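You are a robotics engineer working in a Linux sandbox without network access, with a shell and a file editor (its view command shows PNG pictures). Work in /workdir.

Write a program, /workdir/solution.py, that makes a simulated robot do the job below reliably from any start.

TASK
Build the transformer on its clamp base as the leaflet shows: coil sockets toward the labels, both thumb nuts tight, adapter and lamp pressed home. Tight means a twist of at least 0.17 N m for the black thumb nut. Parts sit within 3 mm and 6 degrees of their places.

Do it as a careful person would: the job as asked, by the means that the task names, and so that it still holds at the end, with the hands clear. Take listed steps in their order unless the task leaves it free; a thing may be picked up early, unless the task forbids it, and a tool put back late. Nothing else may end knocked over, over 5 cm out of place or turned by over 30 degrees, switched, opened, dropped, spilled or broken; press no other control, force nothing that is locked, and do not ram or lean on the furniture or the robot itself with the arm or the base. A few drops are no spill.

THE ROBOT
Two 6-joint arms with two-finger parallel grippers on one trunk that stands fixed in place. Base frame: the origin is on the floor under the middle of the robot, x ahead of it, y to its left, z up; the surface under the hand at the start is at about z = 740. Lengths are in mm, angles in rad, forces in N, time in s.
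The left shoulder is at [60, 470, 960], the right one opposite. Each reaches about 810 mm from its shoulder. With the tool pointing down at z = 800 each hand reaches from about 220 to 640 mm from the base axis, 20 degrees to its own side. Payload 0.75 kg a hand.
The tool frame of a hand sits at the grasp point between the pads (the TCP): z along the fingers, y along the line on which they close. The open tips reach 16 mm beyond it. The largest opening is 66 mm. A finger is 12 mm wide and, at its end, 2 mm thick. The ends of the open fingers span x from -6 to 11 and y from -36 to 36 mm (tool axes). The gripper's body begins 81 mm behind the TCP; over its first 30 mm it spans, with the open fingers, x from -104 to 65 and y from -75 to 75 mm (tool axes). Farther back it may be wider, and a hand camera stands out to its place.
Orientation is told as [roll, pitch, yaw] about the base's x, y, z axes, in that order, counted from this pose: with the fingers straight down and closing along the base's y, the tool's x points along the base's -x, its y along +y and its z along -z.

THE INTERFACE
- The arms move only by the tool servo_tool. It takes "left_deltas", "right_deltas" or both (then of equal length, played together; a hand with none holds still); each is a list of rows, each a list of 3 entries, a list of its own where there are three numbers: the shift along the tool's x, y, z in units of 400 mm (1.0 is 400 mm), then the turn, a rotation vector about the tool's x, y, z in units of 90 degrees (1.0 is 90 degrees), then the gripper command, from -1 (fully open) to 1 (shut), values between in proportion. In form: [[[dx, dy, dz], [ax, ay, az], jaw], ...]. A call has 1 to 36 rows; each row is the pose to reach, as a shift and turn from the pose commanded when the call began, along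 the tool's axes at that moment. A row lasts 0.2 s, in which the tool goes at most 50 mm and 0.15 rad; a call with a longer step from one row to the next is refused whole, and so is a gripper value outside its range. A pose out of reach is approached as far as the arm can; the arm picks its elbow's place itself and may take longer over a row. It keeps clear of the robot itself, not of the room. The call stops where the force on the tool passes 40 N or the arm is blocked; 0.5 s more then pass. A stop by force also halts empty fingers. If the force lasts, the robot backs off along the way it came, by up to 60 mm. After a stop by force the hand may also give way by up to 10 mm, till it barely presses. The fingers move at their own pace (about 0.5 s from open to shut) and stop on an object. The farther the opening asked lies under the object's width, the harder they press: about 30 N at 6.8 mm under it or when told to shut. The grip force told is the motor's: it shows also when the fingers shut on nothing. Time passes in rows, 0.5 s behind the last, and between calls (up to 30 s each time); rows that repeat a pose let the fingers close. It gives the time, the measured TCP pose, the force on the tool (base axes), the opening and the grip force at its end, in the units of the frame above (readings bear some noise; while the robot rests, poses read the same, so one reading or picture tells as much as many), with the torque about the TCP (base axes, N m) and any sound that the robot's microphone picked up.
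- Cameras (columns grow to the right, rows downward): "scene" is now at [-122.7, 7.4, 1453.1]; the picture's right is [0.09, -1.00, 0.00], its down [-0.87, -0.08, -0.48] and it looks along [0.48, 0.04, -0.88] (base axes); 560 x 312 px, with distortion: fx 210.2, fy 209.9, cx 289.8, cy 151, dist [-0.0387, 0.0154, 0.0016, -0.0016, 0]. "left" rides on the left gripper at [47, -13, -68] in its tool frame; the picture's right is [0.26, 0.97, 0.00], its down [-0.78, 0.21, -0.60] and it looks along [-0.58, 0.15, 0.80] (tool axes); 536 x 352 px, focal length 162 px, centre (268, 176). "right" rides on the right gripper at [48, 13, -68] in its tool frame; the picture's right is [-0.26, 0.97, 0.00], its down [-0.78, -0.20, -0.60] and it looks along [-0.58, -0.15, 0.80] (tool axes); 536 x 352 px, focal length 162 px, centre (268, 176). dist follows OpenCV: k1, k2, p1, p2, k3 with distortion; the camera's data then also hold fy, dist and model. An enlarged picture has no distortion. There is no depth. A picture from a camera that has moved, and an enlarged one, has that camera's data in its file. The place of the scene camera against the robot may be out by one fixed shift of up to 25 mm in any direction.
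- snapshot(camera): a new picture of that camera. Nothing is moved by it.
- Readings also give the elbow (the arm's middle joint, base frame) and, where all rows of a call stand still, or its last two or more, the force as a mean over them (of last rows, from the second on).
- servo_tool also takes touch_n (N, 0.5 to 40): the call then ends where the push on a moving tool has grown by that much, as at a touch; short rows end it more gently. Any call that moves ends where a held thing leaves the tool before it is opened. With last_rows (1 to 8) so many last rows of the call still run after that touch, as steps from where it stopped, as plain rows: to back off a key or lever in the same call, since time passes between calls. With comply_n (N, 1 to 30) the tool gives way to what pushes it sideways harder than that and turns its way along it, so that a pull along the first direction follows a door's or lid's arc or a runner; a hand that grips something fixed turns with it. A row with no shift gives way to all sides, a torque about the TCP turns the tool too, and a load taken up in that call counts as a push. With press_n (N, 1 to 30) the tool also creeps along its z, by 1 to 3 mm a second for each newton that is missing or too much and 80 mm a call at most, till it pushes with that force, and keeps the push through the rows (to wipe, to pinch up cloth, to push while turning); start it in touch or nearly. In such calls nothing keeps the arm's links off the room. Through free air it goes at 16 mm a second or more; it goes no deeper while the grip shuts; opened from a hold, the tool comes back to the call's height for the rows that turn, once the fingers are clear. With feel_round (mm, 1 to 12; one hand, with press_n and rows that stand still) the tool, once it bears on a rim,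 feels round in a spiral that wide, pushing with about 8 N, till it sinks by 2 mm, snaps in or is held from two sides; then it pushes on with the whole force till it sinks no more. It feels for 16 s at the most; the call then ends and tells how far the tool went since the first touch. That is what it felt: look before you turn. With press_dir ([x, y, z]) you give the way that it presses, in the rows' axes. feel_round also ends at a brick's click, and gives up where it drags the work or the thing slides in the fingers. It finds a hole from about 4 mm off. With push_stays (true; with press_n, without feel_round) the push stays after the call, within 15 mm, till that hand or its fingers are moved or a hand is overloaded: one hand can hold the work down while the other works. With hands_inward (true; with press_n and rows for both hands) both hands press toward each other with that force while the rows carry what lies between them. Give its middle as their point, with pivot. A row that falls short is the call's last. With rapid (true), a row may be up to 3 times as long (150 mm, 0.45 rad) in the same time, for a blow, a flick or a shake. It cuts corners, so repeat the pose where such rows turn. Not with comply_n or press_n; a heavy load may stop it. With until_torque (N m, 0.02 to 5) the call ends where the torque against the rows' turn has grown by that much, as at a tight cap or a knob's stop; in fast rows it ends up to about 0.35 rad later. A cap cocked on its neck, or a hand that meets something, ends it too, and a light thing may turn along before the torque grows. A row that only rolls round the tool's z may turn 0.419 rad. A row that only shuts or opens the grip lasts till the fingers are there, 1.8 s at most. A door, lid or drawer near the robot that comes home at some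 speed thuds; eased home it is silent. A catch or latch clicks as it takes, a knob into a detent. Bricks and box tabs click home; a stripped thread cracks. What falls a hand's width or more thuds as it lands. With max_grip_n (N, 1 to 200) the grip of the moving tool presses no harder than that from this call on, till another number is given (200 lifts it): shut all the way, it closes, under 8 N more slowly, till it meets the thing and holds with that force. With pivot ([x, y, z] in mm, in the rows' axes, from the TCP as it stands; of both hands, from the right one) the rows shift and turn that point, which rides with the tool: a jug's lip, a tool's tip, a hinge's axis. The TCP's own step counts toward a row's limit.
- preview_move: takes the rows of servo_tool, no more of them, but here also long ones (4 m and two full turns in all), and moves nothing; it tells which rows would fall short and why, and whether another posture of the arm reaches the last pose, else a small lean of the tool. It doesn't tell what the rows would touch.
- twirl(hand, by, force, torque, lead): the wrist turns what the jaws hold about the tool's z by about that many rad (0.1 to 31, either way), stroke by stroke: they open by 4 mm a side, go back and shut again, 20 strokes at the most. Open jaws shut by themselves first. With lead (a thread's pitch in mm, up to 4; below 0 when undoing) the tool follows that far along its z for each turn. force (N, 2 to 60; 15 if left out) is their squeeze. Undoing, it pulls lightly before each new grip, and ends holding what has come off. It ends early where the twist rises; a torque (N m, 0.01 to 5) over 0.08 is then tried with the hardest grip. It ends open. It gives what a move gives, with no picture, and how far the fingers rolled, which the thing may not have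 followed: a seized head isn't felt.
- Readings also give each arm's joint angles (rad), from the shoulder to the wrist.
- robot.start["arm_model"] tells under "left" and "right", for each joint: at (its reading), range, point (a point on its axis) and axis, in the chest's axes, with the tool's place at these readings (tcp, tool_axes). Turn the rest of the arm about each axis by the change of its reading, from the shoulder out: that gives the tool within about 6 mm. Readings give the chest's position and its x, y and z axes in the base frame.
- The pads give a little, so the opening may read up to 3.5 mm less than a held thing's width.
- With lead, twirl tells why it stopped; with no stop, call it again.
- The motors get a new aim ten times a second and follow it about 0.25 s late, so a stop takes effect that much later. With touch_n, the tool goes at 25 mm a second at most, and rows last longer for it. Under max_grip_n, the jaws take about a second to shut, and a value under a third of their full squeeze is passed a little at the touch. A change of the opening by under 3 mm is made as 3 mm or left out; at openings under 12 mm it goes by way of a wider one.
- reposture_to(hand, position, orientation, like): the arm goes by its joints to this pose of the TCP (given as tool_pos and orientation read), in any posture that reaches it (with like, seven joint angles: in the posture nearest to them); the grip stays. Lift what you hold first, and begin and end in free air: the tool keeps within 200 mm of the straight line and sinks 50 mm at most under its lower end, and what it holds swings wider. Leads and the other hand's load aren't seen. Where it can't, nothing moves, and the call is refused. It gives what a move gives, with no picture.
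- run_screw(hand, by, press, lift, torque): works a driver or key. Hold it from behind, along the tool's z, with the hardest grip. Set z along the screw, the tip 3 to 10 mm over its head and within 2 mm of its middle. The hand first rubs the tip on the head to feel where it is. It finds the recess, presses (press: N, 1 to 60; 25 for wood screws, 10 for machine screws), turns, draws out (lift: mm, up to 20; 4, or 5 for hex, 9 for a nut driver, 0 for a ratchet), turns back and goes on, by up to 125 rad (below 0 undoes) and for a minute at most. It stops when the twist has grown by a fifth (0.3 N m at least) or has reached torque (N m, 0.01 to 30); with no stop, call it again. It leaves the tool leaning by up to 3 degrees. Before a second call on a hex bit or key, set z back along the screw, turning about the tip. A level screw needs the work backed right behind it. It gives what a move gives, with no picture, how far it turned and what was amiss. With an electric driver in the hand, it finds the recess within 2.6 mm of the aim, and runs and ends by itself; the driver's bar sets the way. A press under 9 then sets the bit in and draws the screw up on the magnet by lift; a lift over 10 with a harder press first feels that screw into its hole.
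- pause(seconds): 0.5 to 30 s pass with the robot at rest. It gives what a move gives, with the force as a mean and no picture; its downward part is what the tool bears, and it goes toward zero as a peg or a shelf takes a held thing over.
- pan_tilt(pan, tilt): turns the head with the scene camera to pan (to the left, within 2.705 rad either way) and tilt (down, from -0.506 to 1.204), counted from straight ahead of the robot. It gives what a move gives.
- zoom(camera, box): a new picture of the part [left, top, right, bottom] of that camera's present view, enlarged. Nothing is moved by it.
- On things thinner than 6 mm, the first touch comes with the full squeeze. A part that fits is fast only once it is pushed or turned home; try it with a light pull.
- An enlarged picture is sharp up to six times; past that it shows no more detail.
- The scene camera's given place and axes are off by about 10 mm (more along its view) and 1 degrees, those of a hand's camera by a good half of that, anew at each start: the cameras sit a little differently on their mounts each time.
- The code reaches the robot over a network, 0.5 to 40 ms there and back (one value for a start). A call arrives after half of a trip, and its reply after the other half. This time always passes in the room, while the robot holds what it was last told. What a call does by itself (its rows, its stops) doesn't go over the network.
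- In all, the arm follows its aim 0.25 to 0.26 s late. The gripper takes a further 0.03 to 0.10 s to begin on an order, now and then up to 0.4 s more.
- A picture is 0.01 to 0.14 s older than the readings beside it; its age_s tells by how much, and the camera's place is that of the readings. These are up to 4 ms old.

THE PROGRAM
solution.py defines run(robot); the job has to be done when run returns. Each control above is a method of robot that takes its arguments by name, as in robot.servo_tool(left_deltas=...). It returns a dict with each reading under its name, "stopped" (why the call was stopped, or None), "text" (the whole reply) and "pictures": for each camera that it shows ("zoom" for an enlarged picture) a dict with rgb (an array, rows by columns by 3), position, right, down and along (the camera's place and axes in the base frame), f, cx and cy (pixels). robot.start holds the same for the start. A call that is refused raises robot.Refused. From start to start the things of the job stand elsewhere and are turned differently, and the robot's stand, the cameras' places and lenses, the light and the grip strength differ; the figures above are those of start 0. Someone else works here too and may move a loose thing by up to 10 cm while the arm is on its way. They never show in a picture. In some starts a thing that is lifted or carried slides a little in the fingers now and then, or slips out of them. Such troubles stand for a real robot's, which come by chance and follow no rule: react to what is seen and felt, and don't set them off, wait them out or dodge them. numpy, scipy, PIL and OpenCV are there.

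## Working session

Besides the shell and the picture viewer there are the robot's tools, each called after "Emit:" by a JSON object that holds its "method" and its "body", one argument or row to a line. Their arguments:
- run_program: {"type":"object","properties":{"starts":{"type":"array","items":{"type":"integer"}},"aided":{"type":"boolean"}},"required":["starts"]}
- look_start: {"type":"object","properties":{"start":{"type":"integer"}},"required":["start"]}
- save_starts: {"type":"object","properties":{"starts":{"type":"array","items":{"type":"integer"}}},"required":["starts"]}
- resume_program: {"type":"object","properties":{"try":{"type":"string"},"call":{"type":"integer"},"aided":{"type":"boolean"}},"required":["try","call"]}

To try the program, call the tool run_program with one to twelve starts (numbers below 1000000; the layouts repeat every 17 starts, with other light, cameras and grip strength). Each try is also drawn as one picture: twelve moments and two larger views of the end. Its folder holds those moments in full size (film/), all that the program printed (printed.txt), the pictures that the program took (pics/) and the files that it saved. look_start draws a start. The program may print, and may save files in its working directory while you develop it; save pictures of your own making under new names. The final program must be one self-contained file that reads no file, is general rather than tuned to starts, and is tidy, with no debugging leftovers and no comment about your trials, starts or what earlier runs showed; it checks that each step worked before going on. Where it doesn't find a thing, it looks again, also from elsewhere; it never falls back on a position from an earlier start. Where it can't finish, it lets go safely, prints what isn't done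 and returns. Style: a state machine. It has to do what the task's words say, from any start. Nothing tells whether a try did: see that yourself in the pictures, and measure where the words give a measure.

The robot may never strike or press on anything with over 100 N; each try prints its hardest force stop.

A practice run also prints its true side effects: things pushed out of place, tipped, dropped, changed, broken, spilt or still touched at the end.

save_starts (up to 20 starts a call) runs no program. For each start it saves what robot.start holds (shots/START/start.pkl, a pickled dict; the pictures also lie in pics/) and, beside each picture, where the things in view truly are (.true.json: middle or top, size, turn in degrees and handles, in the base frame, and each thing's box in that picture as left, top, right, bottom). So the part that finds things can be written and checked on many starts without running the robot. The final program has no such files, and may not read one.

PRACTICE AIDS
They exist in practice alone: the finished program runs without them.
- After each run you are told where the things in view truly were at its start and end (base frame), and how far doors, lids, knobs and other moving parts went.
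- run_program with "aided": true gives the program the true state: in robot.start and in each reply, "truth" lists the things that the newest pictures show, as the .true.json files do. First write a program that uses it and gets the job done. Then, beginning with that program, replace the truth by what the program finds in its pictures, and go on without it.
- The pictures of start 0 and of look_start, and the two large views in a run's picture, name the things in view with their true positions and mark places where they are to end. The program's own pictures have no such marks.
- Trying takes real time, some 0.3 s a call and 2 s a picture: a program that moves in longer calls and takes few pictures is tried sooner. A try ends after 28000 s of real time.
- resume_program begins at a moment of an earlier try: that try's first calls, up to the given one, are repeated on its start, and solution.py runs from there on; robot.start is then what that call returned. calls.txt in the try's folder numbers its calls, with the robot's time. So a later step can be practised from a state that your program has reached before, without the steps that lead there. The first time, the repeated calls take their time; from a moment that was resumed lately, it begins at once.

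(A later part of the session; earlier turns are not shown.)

Emit:
{"method": "run_program", "body": {
  "starts": [275,292,277,278,279,280,282,283,288,290,291]
}}

```text
start 275: the program ran to its end; ended at 948 s after 912 calls; force stops 3, the hardest at 40 N; side effects: none; picture: runs/070_start275/film.png
truly, at the start (base frame, mm): horseshoe core middle [613.0, -40.0, 750.0], turned -87.0 degrees; iron yoke middle [408.0, 176.0, 759.0], turned 161.0 degrees; clamp bar middle [522.0, 165.0, 764.0], turned -90.0 degrees; blue coil middle [432.0, -280.0, 771.0], turned -90.0 degrees; red coil middle [655.0, -188.0, 762.0], turned -157.0 degrees; black thumb nut middle [272.0, -159.0, 747.0], turned 11.0 degrees; black thumb nut middle [345.0, -270.0, 756.0], turned 90.0 degrees; coax adapter middle [370.0, -336.0, 757.0], turned -126.0 degrees; white lamp module middle [559.0, -206.0, 757.0], turned 77.0 degrees; clamp base middle [445.0, -30.0, 813.0], turned -90.0 degrees; transformer kit board middle [435.0, -30.0, 754.0], turned -90.0 degrees; transformer leaflet middle [752.0, 125.0, 873.0], turned -86.0 degrees
truly, at the end (base frame, mm): horseshoe core middle [444.0, -31.0, 798.0], turned -90.0 degrees; iron yoke middle [443.0, -32.0, 843.0], turned -90.0 degrees; clamp bar middle [444.0, -31.0, 858.0], turned -90.0 degrees; blue coil middle [432.0, 5.0, 805.0], turned -92.0 degrees; red coil middle [432.0, -66.0, 805.0], turned -89.0 degrees; black thumb nut middle [444.0, 52.0, 871.0], turned -121.0 degrees; black thumb nut middle [444.0, -112.0, 871.0], turned -51.0 degrees; coax adapter middle [408.0, 6.0, 815.0], turned 88.0 degrees; white lamp module middle [408.0, -67.0, 817.0], turned 91.0 degrees; orange resistor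 module middle [528.0, 498.0, 767.0], turned -90.0 degrees; brown resistor module middle [529.0, 543.0, 767.0], turned -90.0 degrees; transistor module middle [529.0, 588.0, 767.0], turned -90.0 degrees; link module middle [579.0, 498.0, 767.0], turned -90.0 degrees; link module middle [580.0, 543.0, 767.0], turned -90.0 degrees; orange resistor module middle [580.0, 588.0, 767.0], turned -90.0 degrees
core: the right arm was stopped: stopped in row 24 (right hand): the force on the tool passed its limit at 40 N (the readings are from after the stop); the commanded pose is now the measured one
core: the right arm was stopped: stopped (right hand): the force on the tool passed its limit at 40 N (the readings are from after the stop); the commanded pose is now the measured one
The transformer is built.

start 292: the program ran to its end; ended at 881 s after 747 calls; force stops 0; side effects: none; picture: runs/070_start292/film.png
truly, at the start (base frame, mm): horseshoe core middle [613.0, -40.0, 750.0], turned -87.0 degrees; iron yoke middle [408.0, 176.0, 759.0], turned 161.0 degrees; clamp bar middle [522.0, 165.0, 764.0], turned -90.0 degrees; blue coil middle [433.0, -280.0, 771.0], turned -90.0 degrees; red coil middle [655.0, -188.0, 762.0], turned -157.0 degrees; black thumb nut middle [272.0, -159.0, 747.0], turned 11.0 degrees; black thumb nut middle [345.0, -270.0, 756.0], turned 90.0 degrees; coax adapter middle [370.0, -336.0, 757.0], turned -126.0 degrees; white lamp module middle [559.0, -206.0, 757.0], turned 77.0 degrees; clamp base middle [445.0, -30.0, 813.0], turned -90.0 degrees; transformer kit board middle [435.0, -30.0, 754.0], turned -90.0 degrees; transformer leaflet middle [752.0, 125.0, 873.0], turned -86.0 degrees
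truly, at the end (base frame, mm): horseshoe core middle [445.0, -29.0, 798.0], turned -90.0 degrees; iron yoke middle [445.0, -29.0, 843.0], turned -90.0 degrees; clamp bar middle [445.0, -29.0, 858.0], turned -90.0 degrees; blue coil middle [432.0, 6.0, 805.0], turned -90.0 degrees; red coil middle [432.0, -65.0, 805.0], turned -90.0 degrees; black thumb nut middle [445.0, 53.0, 871.0], turned -97.0 degrees; black thumb nut middle [445.0, -111.0, 871.0], turned -62.0 degrees; coax adapter middle [408.0, 5.0, 815.0], turned 90.0 degrees; white lamp module middle [408.0, -65.0, 817.0], turned 90.0 degrees; orange resistor module middle [528.0, 498.0, 767.0], turned -90.0 degrees; brown resistor module middle [528.0, 543.0, 767.0], turned -90.0 degrees; transistor module middle [528.0, 588.0, 767.0], turned -90.0 degrees; link module middle [579.0, 498.0, 767.0], turned -90.0 degrees; link module middle [579.0, 543.0, 767.0], turned -90.0 degrees; orange resistor module middle [579.0, 588.0, 767.0], turned -90.0 degrees
The transformer is built.

start 277: the program ran to its end; ended at 952 s after 870 calls; force stops 0; side effects: none; picture: runs/070_start277/film.png
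truly, at the start (base frame, mm): horseshoe core middle [400.0, 315.0, 784.0], turned -90.0 degrees; iron yoke middle [275.0, 347.0, 759.0], turned 105.0 degrees; clamp bar middle [472.0, 315.0, 764.0], turned -90.0 degrees; blue coil middle [383.0, -130.0, 771.0], turned -90.0 degrees; red coil middle [383.0, -45.0, 771.0], turned -90.0 degrees; black thumb nut middle [504.0, -50.0, 756.0], turned 75.0 degrees; black thumb nut middle [295.0, -120.0, 756.0], turned 90.0 degrees; coax adapter middle [398.0, -233.0, 748.0], turned 82.0 degrees; white lamp module middle [450.0, -51.0, 757.0], turned -47.0 degrees; transformer leaflet middle [659.0, 282.0, 873.0], turned -84.0 degrees; clamp base middle [395.0, 120.0, 813.0], turned -90.0 degrees; transformer kit board middle [385.0, 120.0, 754.0], turned -90.0 degrees; orange resistor module middle [478.0, 648.0, 767.0], turned -90.0 degrees; link module middle [529.0, 648.0, 767.0], turned -90.0 degrees; transistor module middle [580.0, 648.0, 767.0], turned -90.0 degrees; brown resistor module middle [478.0, 693.0, 767.0], turned -90.0 degrees
truly, at the end (base frame, mm): horseshoe core middle [391.0, 120.0, 798.0], turned -92.0 degrees; iron yoke middle [390.0, 120.0, 843.0], turned 88.0 degrees; clamp bar middle [391.0, 121.0, 858.0], turned -92.0 degrees; blue coil middle [379.0, 156.0, 805.0], turned -93.0 degrees; red coil middle [377.0, 85.0, 805.0], turned -92.0 degrees; black thumb nut middle [394.0, 203.0, 871.0], turned 127.0 degrees; black thumb nut middle [388.0, 39.0, 871.0], turned 130.0 degrees; coax adapter middle [355.0, 158.0, 815.0], turned 87.0 degrees; white lamp module middle [353.0, 85.0, 817.0], turned 88.0 degrees; orange resistor module middle [478.0, 648.0, 767.0], turned -90.0 degrees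; brown resistor module middle [478.0, 693.0, 767.0], turned -90.0 degrees; link module middle [529.0, 648.0, 767.0], turned -90.0 degrees; link module middle [529.0, 693.0, 767.0], turned -90.0 degrees; transistor module middle [478.0, 738.0, 767.0], turned -90.0 degrees; transistor module middle [580.0, 648.0, 767.0], turned -90.0 degrees
blue coil: the hand does not get to it
The transformer is built.

start 278: the program ran to its end; ended at 975 s after 843 calls; force stops 0; side effects: none; picture: runs/070_start278/film.png
truly, at the start (base frame, mm): horseshoe core middle [431.0, 292.0, 784.0], turned 91.0 degrees; iron yoke middle [326.0, 249.0, 759.0], turned 22.0 degrees; clamp bar middle [522.0, 265.0, 764.0], turned -90.0 degrees; blue coil middle [432.0, -180.0, 771.0], turned -90.0 degrees; red coil middle [480.0, -94.0, 771.0], turned 178.0 degrees; black thumb nut middle [298.0, -296.0, 747.0], turned 159.0 degrees; black thumb nut middle [335.0, -213.0, 756.0], turned 73.0 degrees; coax adapter middle [509.0, -234.0, 757.0], turned 88.0 degrees; white lamp module middle [593.0, -123.0, 748.0], turned -164.0 degrees; clamp base middle [445.0, 70.0, 813.0], turned -90.0 degrees; transformer kit board middle [435.0, 70.0, 754.0], turned -90.0 degrees; transformer leaflet middle [745.0, 170.0, 873.0], turned -90.0 degrees
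truly, at the end (base frame, mm): horseshoe core middle [441.0, 70.0, 798.0], turned -89.0 degrees; iron yoke middle [441.0, 69.0, 843.0], turned -89.0 degrees; clamp bar middle [441.0, 70.0, 858.0], turned 91.0 degrees; blue coil middle [428.0, 105.0, 805.0], turned -89.0 degrees; red coil middle [429.0, 34.0, 805.0], turned -87.0 degrees; black thumb nut middle [443.0, -11.0, 871.0], turned 9.0 degrees; black thumb nut middle [440.0, 153.0, 871.0], turned -52.0 degrees; coax adapter middle [404.0, 105.0, 815.0], turned 91.0 degrees; white lamp module middle [405.0, 33.0, 817.0], turned 93.0 degrees; orange resistor module middle [528.0, 598.0, 767.0], turned -90.0 degrees; brown resistor module middle [529.0, 643.0, 767.0], turned -90.0 degrees; link module middle [579.0, 598.0, 767.0], turned -90.0 degrees; transistor module middle [529.0, 688.0, 767.0], turned -90.0 degrees
The transformer is built.

start 279: the program ran to its end; ended at 966 s after 829 calls; force stops 0; side effects: none; picture: runs/070_start279/film.png
truly, at the start (base frame, mm): horseshoe core middle [324.0, 245.0, 784.0], turned -14.0 degrees; iron yoke middle [273.0, 64.0, 750.0], turned 95.0 degrees; clamp bar middle [522.0, 265.0, 764.0], turned -90.0 degrees; blue coil middle [441.0, -156.0, 771.0], turned 86.0 degrees; red coil middle [432.0, -95.0, 771.0], turned -90.0 degrees; black thumb nut middle [569.0, -143.0, 756.0], turned 105.0 degrees; black thumb nut middle [345.0, -170.0, 756.0], turned 90.0 degrees; coax adapter middle [475.0, -288.0, 748.0], turned 170.0 degrees; white lamp module middle [602.0, -246.0, 748.0], turned 177.0 degrees; clamp base middle [445.0, 70.0, 813.0], turned -90.0 degrees; transformer kit board middle [435.0, 70.0, 754.0], turned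 -90.0 degrees; transformer leaflet middle [715.0, 203.0, 873.0], turned -83.0 degrees
truly, at the end (base frame, mm): horseshoe core middle [443.0, 69.0, 798.0], turned -91.0 degrees; iron yoke middle [443.0, 70.0, 843.0], turned -91.0 degrees; clamp bar middle [442.0, 69.0, 858.0], turned -90.0 degrees; blue coil middle [431.0, 105.0, 805.0], turned -92.0 degrees; red coil middle [430.0, 34.0, 805.0], turned -90.0 degrees; black thumb nut middle [444.0, 152.0, 871.0], turned 153.0 degrees; black thumb nut middle [443.0, -12.0, 871.0], turned -68.0 degrees; coax adapter middle [407.0, 106.0, 815.0], turned 88.0 degrees; white lamp module middle [406.0, 34.0, 817.0], turned 90.0 degrees; orange resistor module middle [528.0, 598.0, 767.0], turned -90.0 degrees; brown resistor module middle [529.0, 643.0, 767.0], turned -90.0 degrees; link module middle [579.0, 598.0, 767.0], turned -90.0 degrees; transistor module middle [529.0, 688.0, 767.0], turned -90.0 degrees; link module middle [580.0, 643.0, 767.0], turned -90.0 degrees
The transformer is built.

start 280: the program ran to its end; ended at 1041 s after 924 calls; force stops 0; side effects: none; picture: runs/070_start280/film.png
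truly, at the start (base frame, mm): horseshoe core middle [452.0, 256.0, 784.0], turned 8.0 degrees; iron yoke middle [301.0, 202.0, 759.0], turned -106.0 degrees; clamp bar middle [522.0, 265.0, 764.0], turned -90.0 degrees; blue coil middle [412.0, -173.0, 771.0], turned 105.0 degrees; red coil middle [432.0, -95.0, 771.0], turned -90.0 degrees; black thumb nut middle [567.0, -92.0, 756.0], turned -164.0 degrees; black thumb nut middle [345.0, -170.0, 756.0], turned 90.0 degrees; coax adapter middle [461.0, -276.0, 748.0], turned -95.0 degrees; white lamp module middle [578.0, 51.0, 755.0], turned 2.0 degrees; clamp base middle [445.0, 70.0, 813.0], turned -90.0 degrees; transformer kit board middle [435.0, 70.0, 754.0], turned -90.0 degrees; transformer leaflet middle [731.0, 127.0, 873.0], turned -91.0 degrees
truly, at the end (base frame, mm): horseshoe core middle [442.0, 71.0, 798.0], turned -89.0 degrees; iron yoke middle [441.0, 71.0, 843.0], turned 91.0 degrees; clamp bar middle [443.0, 72.0, 858.0], turned 91.0 degrees; blue coil middle [429.0, 107.0, 805.0], turned -90.0 degrees; red coil middle [430.0, 36.0, 805.0], turned -87.0 degrees; black thumb nut middle [441.0, 154.0, 871.0], turned 149.0 degrees; black thumb nut middle [444.0, -10.0, 871.0], turned -76.0 degrees; coax adapter middle [404.0, 107.0, 815.0], turned 90.0 degrees; white lamp module middle [406.0, 34.0, 817.0], turned 93.0 degrees; orange resistor module middle [528.0, 598.0, 767.0], turned -90.0 degrees; brown resistor module middle [529.0, 643.0, 767.0], turned -90.0 degrees; link module middle [579.0, 598.0, 767.0], turned -90.0 degrees; transistor module middle [529.0, 688.0, 767.0], turned -90.0 degrees; link module middle [580.0, 643.0, 767.0], turned -90.0 degrees
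The transformer is built.

start 282: the program ran to its end; ended at 896 s after 792 calls; force stops 0; side effects: none; picture: runs/070_start282/film.png
truly, at the start (base frame, mm): horseshoe core middle [634.0, 253.0, 775.0], turned 89.0 degrees; iron yoke middle [490.0, 316.0, 759.0], turned 33.0 degrees; clamp bar middle [572.0, 315.0, 764.0], turned -90.0 degrees; blue coil middle [477.0, -127.0, 771.0], turned 2.0 degrees; red coil middle [483.0, -45.0, 771.0], turned -90.0 degrees; black thumb nut middle [365.0, -62.0, 756.0], turned 45.0 degrees; black thumb nut middle [407.0, -110.0, 756.0], turned -18.0 degrees; coax adapter middle [490.0, -188.0, 757.0], turned 165.0 degrees; white lamp module middle [633.0, -94.0, 754.0], turned -20.0 degrees; clamp base middle [495.0, 120.0, 813.0], turned -90.0 degrees; transformer kit board middle [485.0, 120.0, 754.0], turned -90.0 degrees
truly, at the end (base frame, mm): horseshoe core middle [493.0, 121.0, 798.0], turned 90.0 degrees; iron yoke middle [494.0, 121.0, 843.0], turned -90.0 degrees; clamp bar middle [494.0, 121.0, 858.0], turned -90.0 degrees; blue coil middle [481.0, 156.0, 805.0], turned -91.0 degrees; red coil middle [480.0, 85.0, 805.0], turned -90.0 degrees; black thumb nut middle [494.0, 203.0, 871.0], turned -5.0 degrees; black thumb nut middle [493.0, 39.0, 871.0], turned 12.0 degrees; coax adapter middle [456.0, 157.0, 815.0], turned 89.0 degrees; white lamp module middle [456.0, 85.0, 817.0], turned 90.0 degrees
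The transformer is built.

start 283: the program ran to its end; ended at 956 s after 908 calls; force stops 0; side effects: none; picture: runs/070_start283/film.png
truly, at the start (base frame, mm): horseshoe core middle [566.0, 278.0, 784.0], turned 85.0 degrees; iron yoke middle [303.0, 257.0, 759.0], turned 114.0 degrees; clamp bar middle [522.0, 265.0, 764.0], turned -90.0 degrees; blue coil middle [433.0, -180.0, 771.0], turned -90.0 degrees; red coil middle [592.0, -210.0, 767.0], turned -9.0 degrees; black thumb nut middle [301.0, -154.0, 756.0], turned 17.0 degrees; black thumb nut middle [345.0, -170.0, 756.0], turned 90.0 degrees; coax adapter middle [503.0, -276.0, 748.0], turned -116.0 degrees; white lamp module middle [568.0, 136.0, 757.0], turned -77.0 degrees; clamp base middle [445.0, 70.0, 813.0], turned -90.0 degrees; transformer kit board middle [435.0, 70.0, 754.0], turned -90.0 degrees
truly, at the end (base frame, mm): horseshoe core middle [440.0, 66.0, 798.0], turned 89.0 degrees; iron yoke middle [439.0, 67.0, 843.0], turned -91.0 degrees; clamp bar middle [440.0, 66.0, 858.0], turned -91.0 degrees; blue coil middle [428.0, 102.0, 805.0], turned -92.0 degrees; red coil middle [427.0, 32.0, 805.0], turned -91.0 degrees; black thumb nut middle [439.0, -16.0, 871.0], turned 47.0 degrees; black thumb nut middle [442.0, 148.0, 871.0], turned 166.0 degrees; coax adapter middle [404.0, 103.0, 815.0], turned 88.0 degrees; white lamp module middle [403.0, 33.0, 817.0], turned 89.0 degrees; orange resistor module middle [528.0, 598.0, 767.0], turned -90.0 degrees; brown resistor module middle [529.0, 643.0, 767.0], turned -90.0 degrees; link module middle [579.0, 598.0, 767.0], turned -90.0 degrees; transistor module middle [529.0, 688.0, 767.0],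 turned -90.0 degrees; link module middle [580.0, 643.0, 767.0], turned -90.0 degrees
The transformer is built.

start 288: the program ran to its end; ended at 880 s after 789 calls; force stops 0; side effects: none; picture: runs/070_start288/film.png
truly, at the start (base frame, mm): horseshoe core middle [524.0, 212.0, 784.0], turned 106.0 degrees; iron yoke middle [397.0, 241.0, 759.0], turned -172.0 degrees; clamp bar middle [572.0, 215.0, 764.0], turned -90.0 degrees; blue coil middle [448.0, -210.0, 771.0], turned -33.0 degrees; red coil middle [636.0, -240.0, 769.0], turned 127.0 degrees; black thumb nut middle [313.0, -326.0, 747.0], turned -161.0 degrees; black thumb nut middle [382.0, -238.0, 756.0], turned -93.0 degrees; coax adapter middle [552.0, -302.0, 754.0], turned 40.0 degrees; white lamp module middle [616.0, -316.0, 748.0], turned 75.0 degrees; clamp base middle [495.0, 20.0, 813.0], turned -90.0 degrees; transformer kit board middle [485.0, 20.0, 754.0], turned -90.0 degrees
truly, at the end (base frame, mm): horseshoe core middle [493.0, 20.0, 798.0], turned 90.0 degrees; iron yoke middle [492.0, 20.0, 843.0], turned -90.0 degrees; clamp bar middle [493.0, 20.0, 858.0], turned -90.0 degrees; blue coil middle [481.0, 56.0, 805.0], turned -91.0 degrees; red coil middle [481.0, -15.0, 805.0], turned -89.0 degrees; black thumb nut middle [494.0, -62.0, 871.0], turned 45.0 degrees; black thumb nut middle [493.0, 102.0, 871.0], turned 139.0 degrees; coax adapter middle [456.0, 56.0, 815.0], turned 89.0 degrees; white lamp module middle [457.0, -16.0, 817.0], turned 91.0 degrees; orange resistor module middle [578.0, 548.0, 767.0], turned -90.0 degrees; brown resistor module middle [579.0, 593.0, 767.0], turned -90.0 degrees; transistor module middle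 [579.0, 638.0, 767.0], turned -90.0 degrees
The transformer is built.

start 290: the program ran to its end; ended at 847 s after 782 calls; force stops 0; side effects: none; picture: runs/070_start290/film.png
truly, at the start (base frame, mm): horseshoe core middle [308.0, -2.0, 775.0], turned 85.0 degrees; iron yoke middle [640.0, 185.0, 750.0], turned -91.0 degrees; clamp bar middle [572.0, 215.0, 764.0], turned -90.0 degrees; blue coil middle [482.0, -230.0, 771.0], turned -90.0 degrees; red coil middle [355.0, -307.0, 769.0], turned -31.0 degrees; black thumb nut middle [488.0, -173.0, 756.0], turned -48.0 degrees; black thumb nut middle [395.0, -220.0, 756.0], turned 90.0 degrees; coax adapter middle [446.0, -328.0, 748.0], turned 158.0 degrees; white lamp module middle [644.0, -246.0, 748.0], turned -44.0 degrees; clamp base middle [495.0, 20.0, 813.0], turned -90.0 degrees; transformer kit board middle [485.0, 20.0, 754.0], turned -90.0 degrees
truly, at the end (base frame, mm): horseshoe core middle [491.0, 22.0, 798.0], turned 92.0 degrees; iron yoke middle [491.0, 22.0, 843.0], turned 92.0 degrees; clamp bar middle [490.0, 23.0, 858.0], turned -88.0 degrees; blue coil middle [477.0, 56.0, 805.0], turned -88.0 degrees; red coil middle [480.0, -14.0, 805.0], turned -88.0 degrees; black thumb nut middle [488.0, 104.0, 871.0], turned 11.0 degrees; black thumb nut middle [493.0, -60.0, 871.0], turned -148.0 degrees; coax adapter middle [453.0, 56.0, 815.0], turned 92.0 degrees; white lamp module middle [456.0, -15.0, 817.0], turned 92.0 degrees; orange resistor module middle [578.0, 548.0, 767.0], turned -90.0 degrees; brown resistor module middle [579.0, 593.0, 767.0], turned -90.0 degrees; transistor module middle [579.0, 638.0, 767.0], turned -90.0 degrees
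The transformer is built.

start 291: the program ran to its end; ended at 1051 s after 968 calls; force stops 0; side effects: none; picture: runs/070_start291/film.png
truly, at the start (base frame, mm): horseshoe core middle [500.0, 215.0, 784.0], turned -90.0 degrees; iron yoke middle [323.0, 224.0, 750.0], turned -76.0 degrees; clamp bar middle [572.0, 215.0, 764.0], turned -90.0 degrees; blue coil middle [469.0, -227.0, 771.0], turned 136.0 degrees; red coil middle [635.0, -190.0, 768.0], turned 180.0 degrees; black thumb nut middle [353.0, -153.0, 756.0], turned 128.0 degrees; black thumb nut middle [384.0, -262.0, 756.0], turned -161.0 degrees; coax adapter middle [575.0, -241.0, 779.0], turned -90.0 degrees; white lamp module middle [647.0, -281.0, 748.0], turned -111.0 degrees; clamp base middle [495.0, 20.0, 813.0], turned -90.0 degrees; transformer kit board middle [485.0, 20.0, 754.0], turned -90.0 degrees
truly, at the end (base frame, mm): horseshoe core middle [493.0, 21.0, 798.0], turned -89.0 degrees; iron yoke middle [494.0, 21.0, 843.0], turned 91.0 degrees; clamp bar middle [493.0, 22.0, 858.0], turned -90.0 degrees; blue coil middle [480.0, 55.0, 805.0], turned -89.0 degrees; red coil middle [481.0, -15.0, 805.0], turned -89.0 degrees; black thumb nut middle [493.0, 104.0, 871.0], turned -137.0 degrees; black thumb nut middle [494.0, -60.0, 871.0], turned 67.0 degrees; coax adapter middle [456.0, 55.0, 815.0], turned -89.0 degrees; white lamp module middle [457.0, -15.0, 817.0], turned 91.0 degrees; orange resistor module middle [578.0, 548.0, 767.0], turned -90.0 degrees; brown resistor module middle [579.0, 593.0, 767.0], turned -90.0 degrees; transistor module middle [579.0, 638.0, 767.0], turned -90.0 degrees
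blue coil: the right arm was stopped: stopped in row 6 (right hand): the held thing left the tool; the commanded pose is now the measured one
bar: the left arm was stopped: stopped in row 6 (left hand): the held thing left the tool; the commanded pose is now the measured one
adapter: it jams in the sockets
adapter: it jams in the sockets
The transformer is built.
```

```bash
cd /workdir; md5sum solution.py runs/070_start291/solution.py; grep -c "truth\|#dev\|say(" solution.py; for d in runs/070_*; do echo "$(basename $d) pushes at calls: $(grep preview_move $d/calls.txt | awk '{if($1-p>12){if(n)printf "x%d ",n; printf "%s",$1; n=0} n++; p=$1} END{printf "x%d",n}')"; done
```

```text
adfa38812d629cadad3adbeda5959552  solution.py
adfa38812d629cadad3adbeda5959552  runs/070_start291/solution.py
0
070_start275 pushes at calls: 809x3 885x4
070_start277 pushes at calls: 739x4 771x3 842x4
070_start278 pushes at calls: 735x3 811x5
070_start279 pushes at calls: 726x4 805x3
070_start280 pushes at calls: 771x4 851x5 892x5
070_start282 pushes at calls: 679x4 769x3
070_start283 pushes at calls: 821x3 881x4
070_start288 pushes at calls: 688x3 765x3
070_start290 pushes at calls: 697x4 754x4
070_start291 pushes at calls: 805x1 831x1 879x4 944x3
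070_start292 pushes at calls: 652x3 724x3
```

View /workdir/runs/070_start291/film.png

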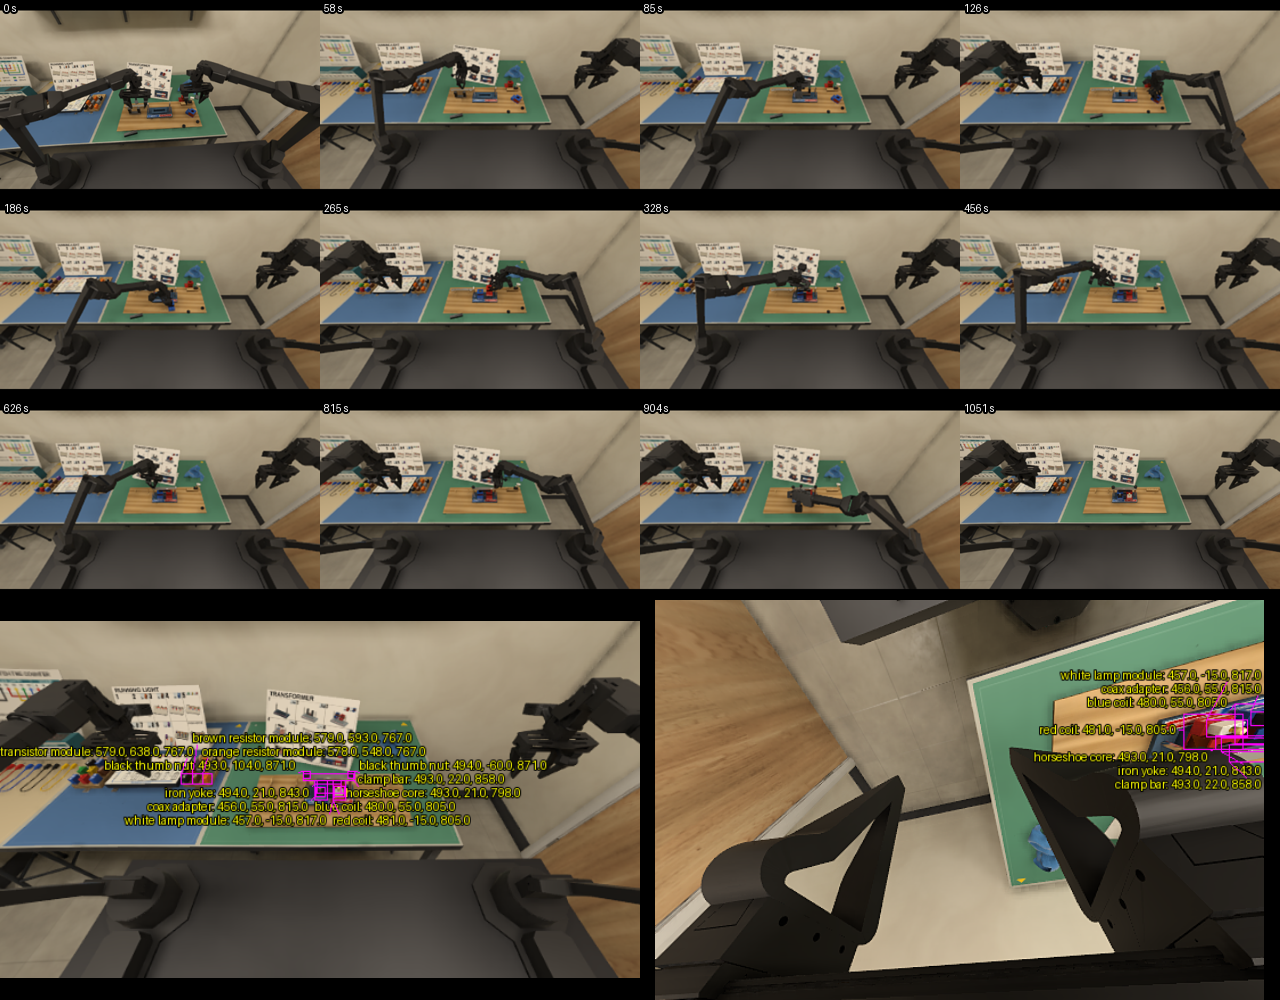

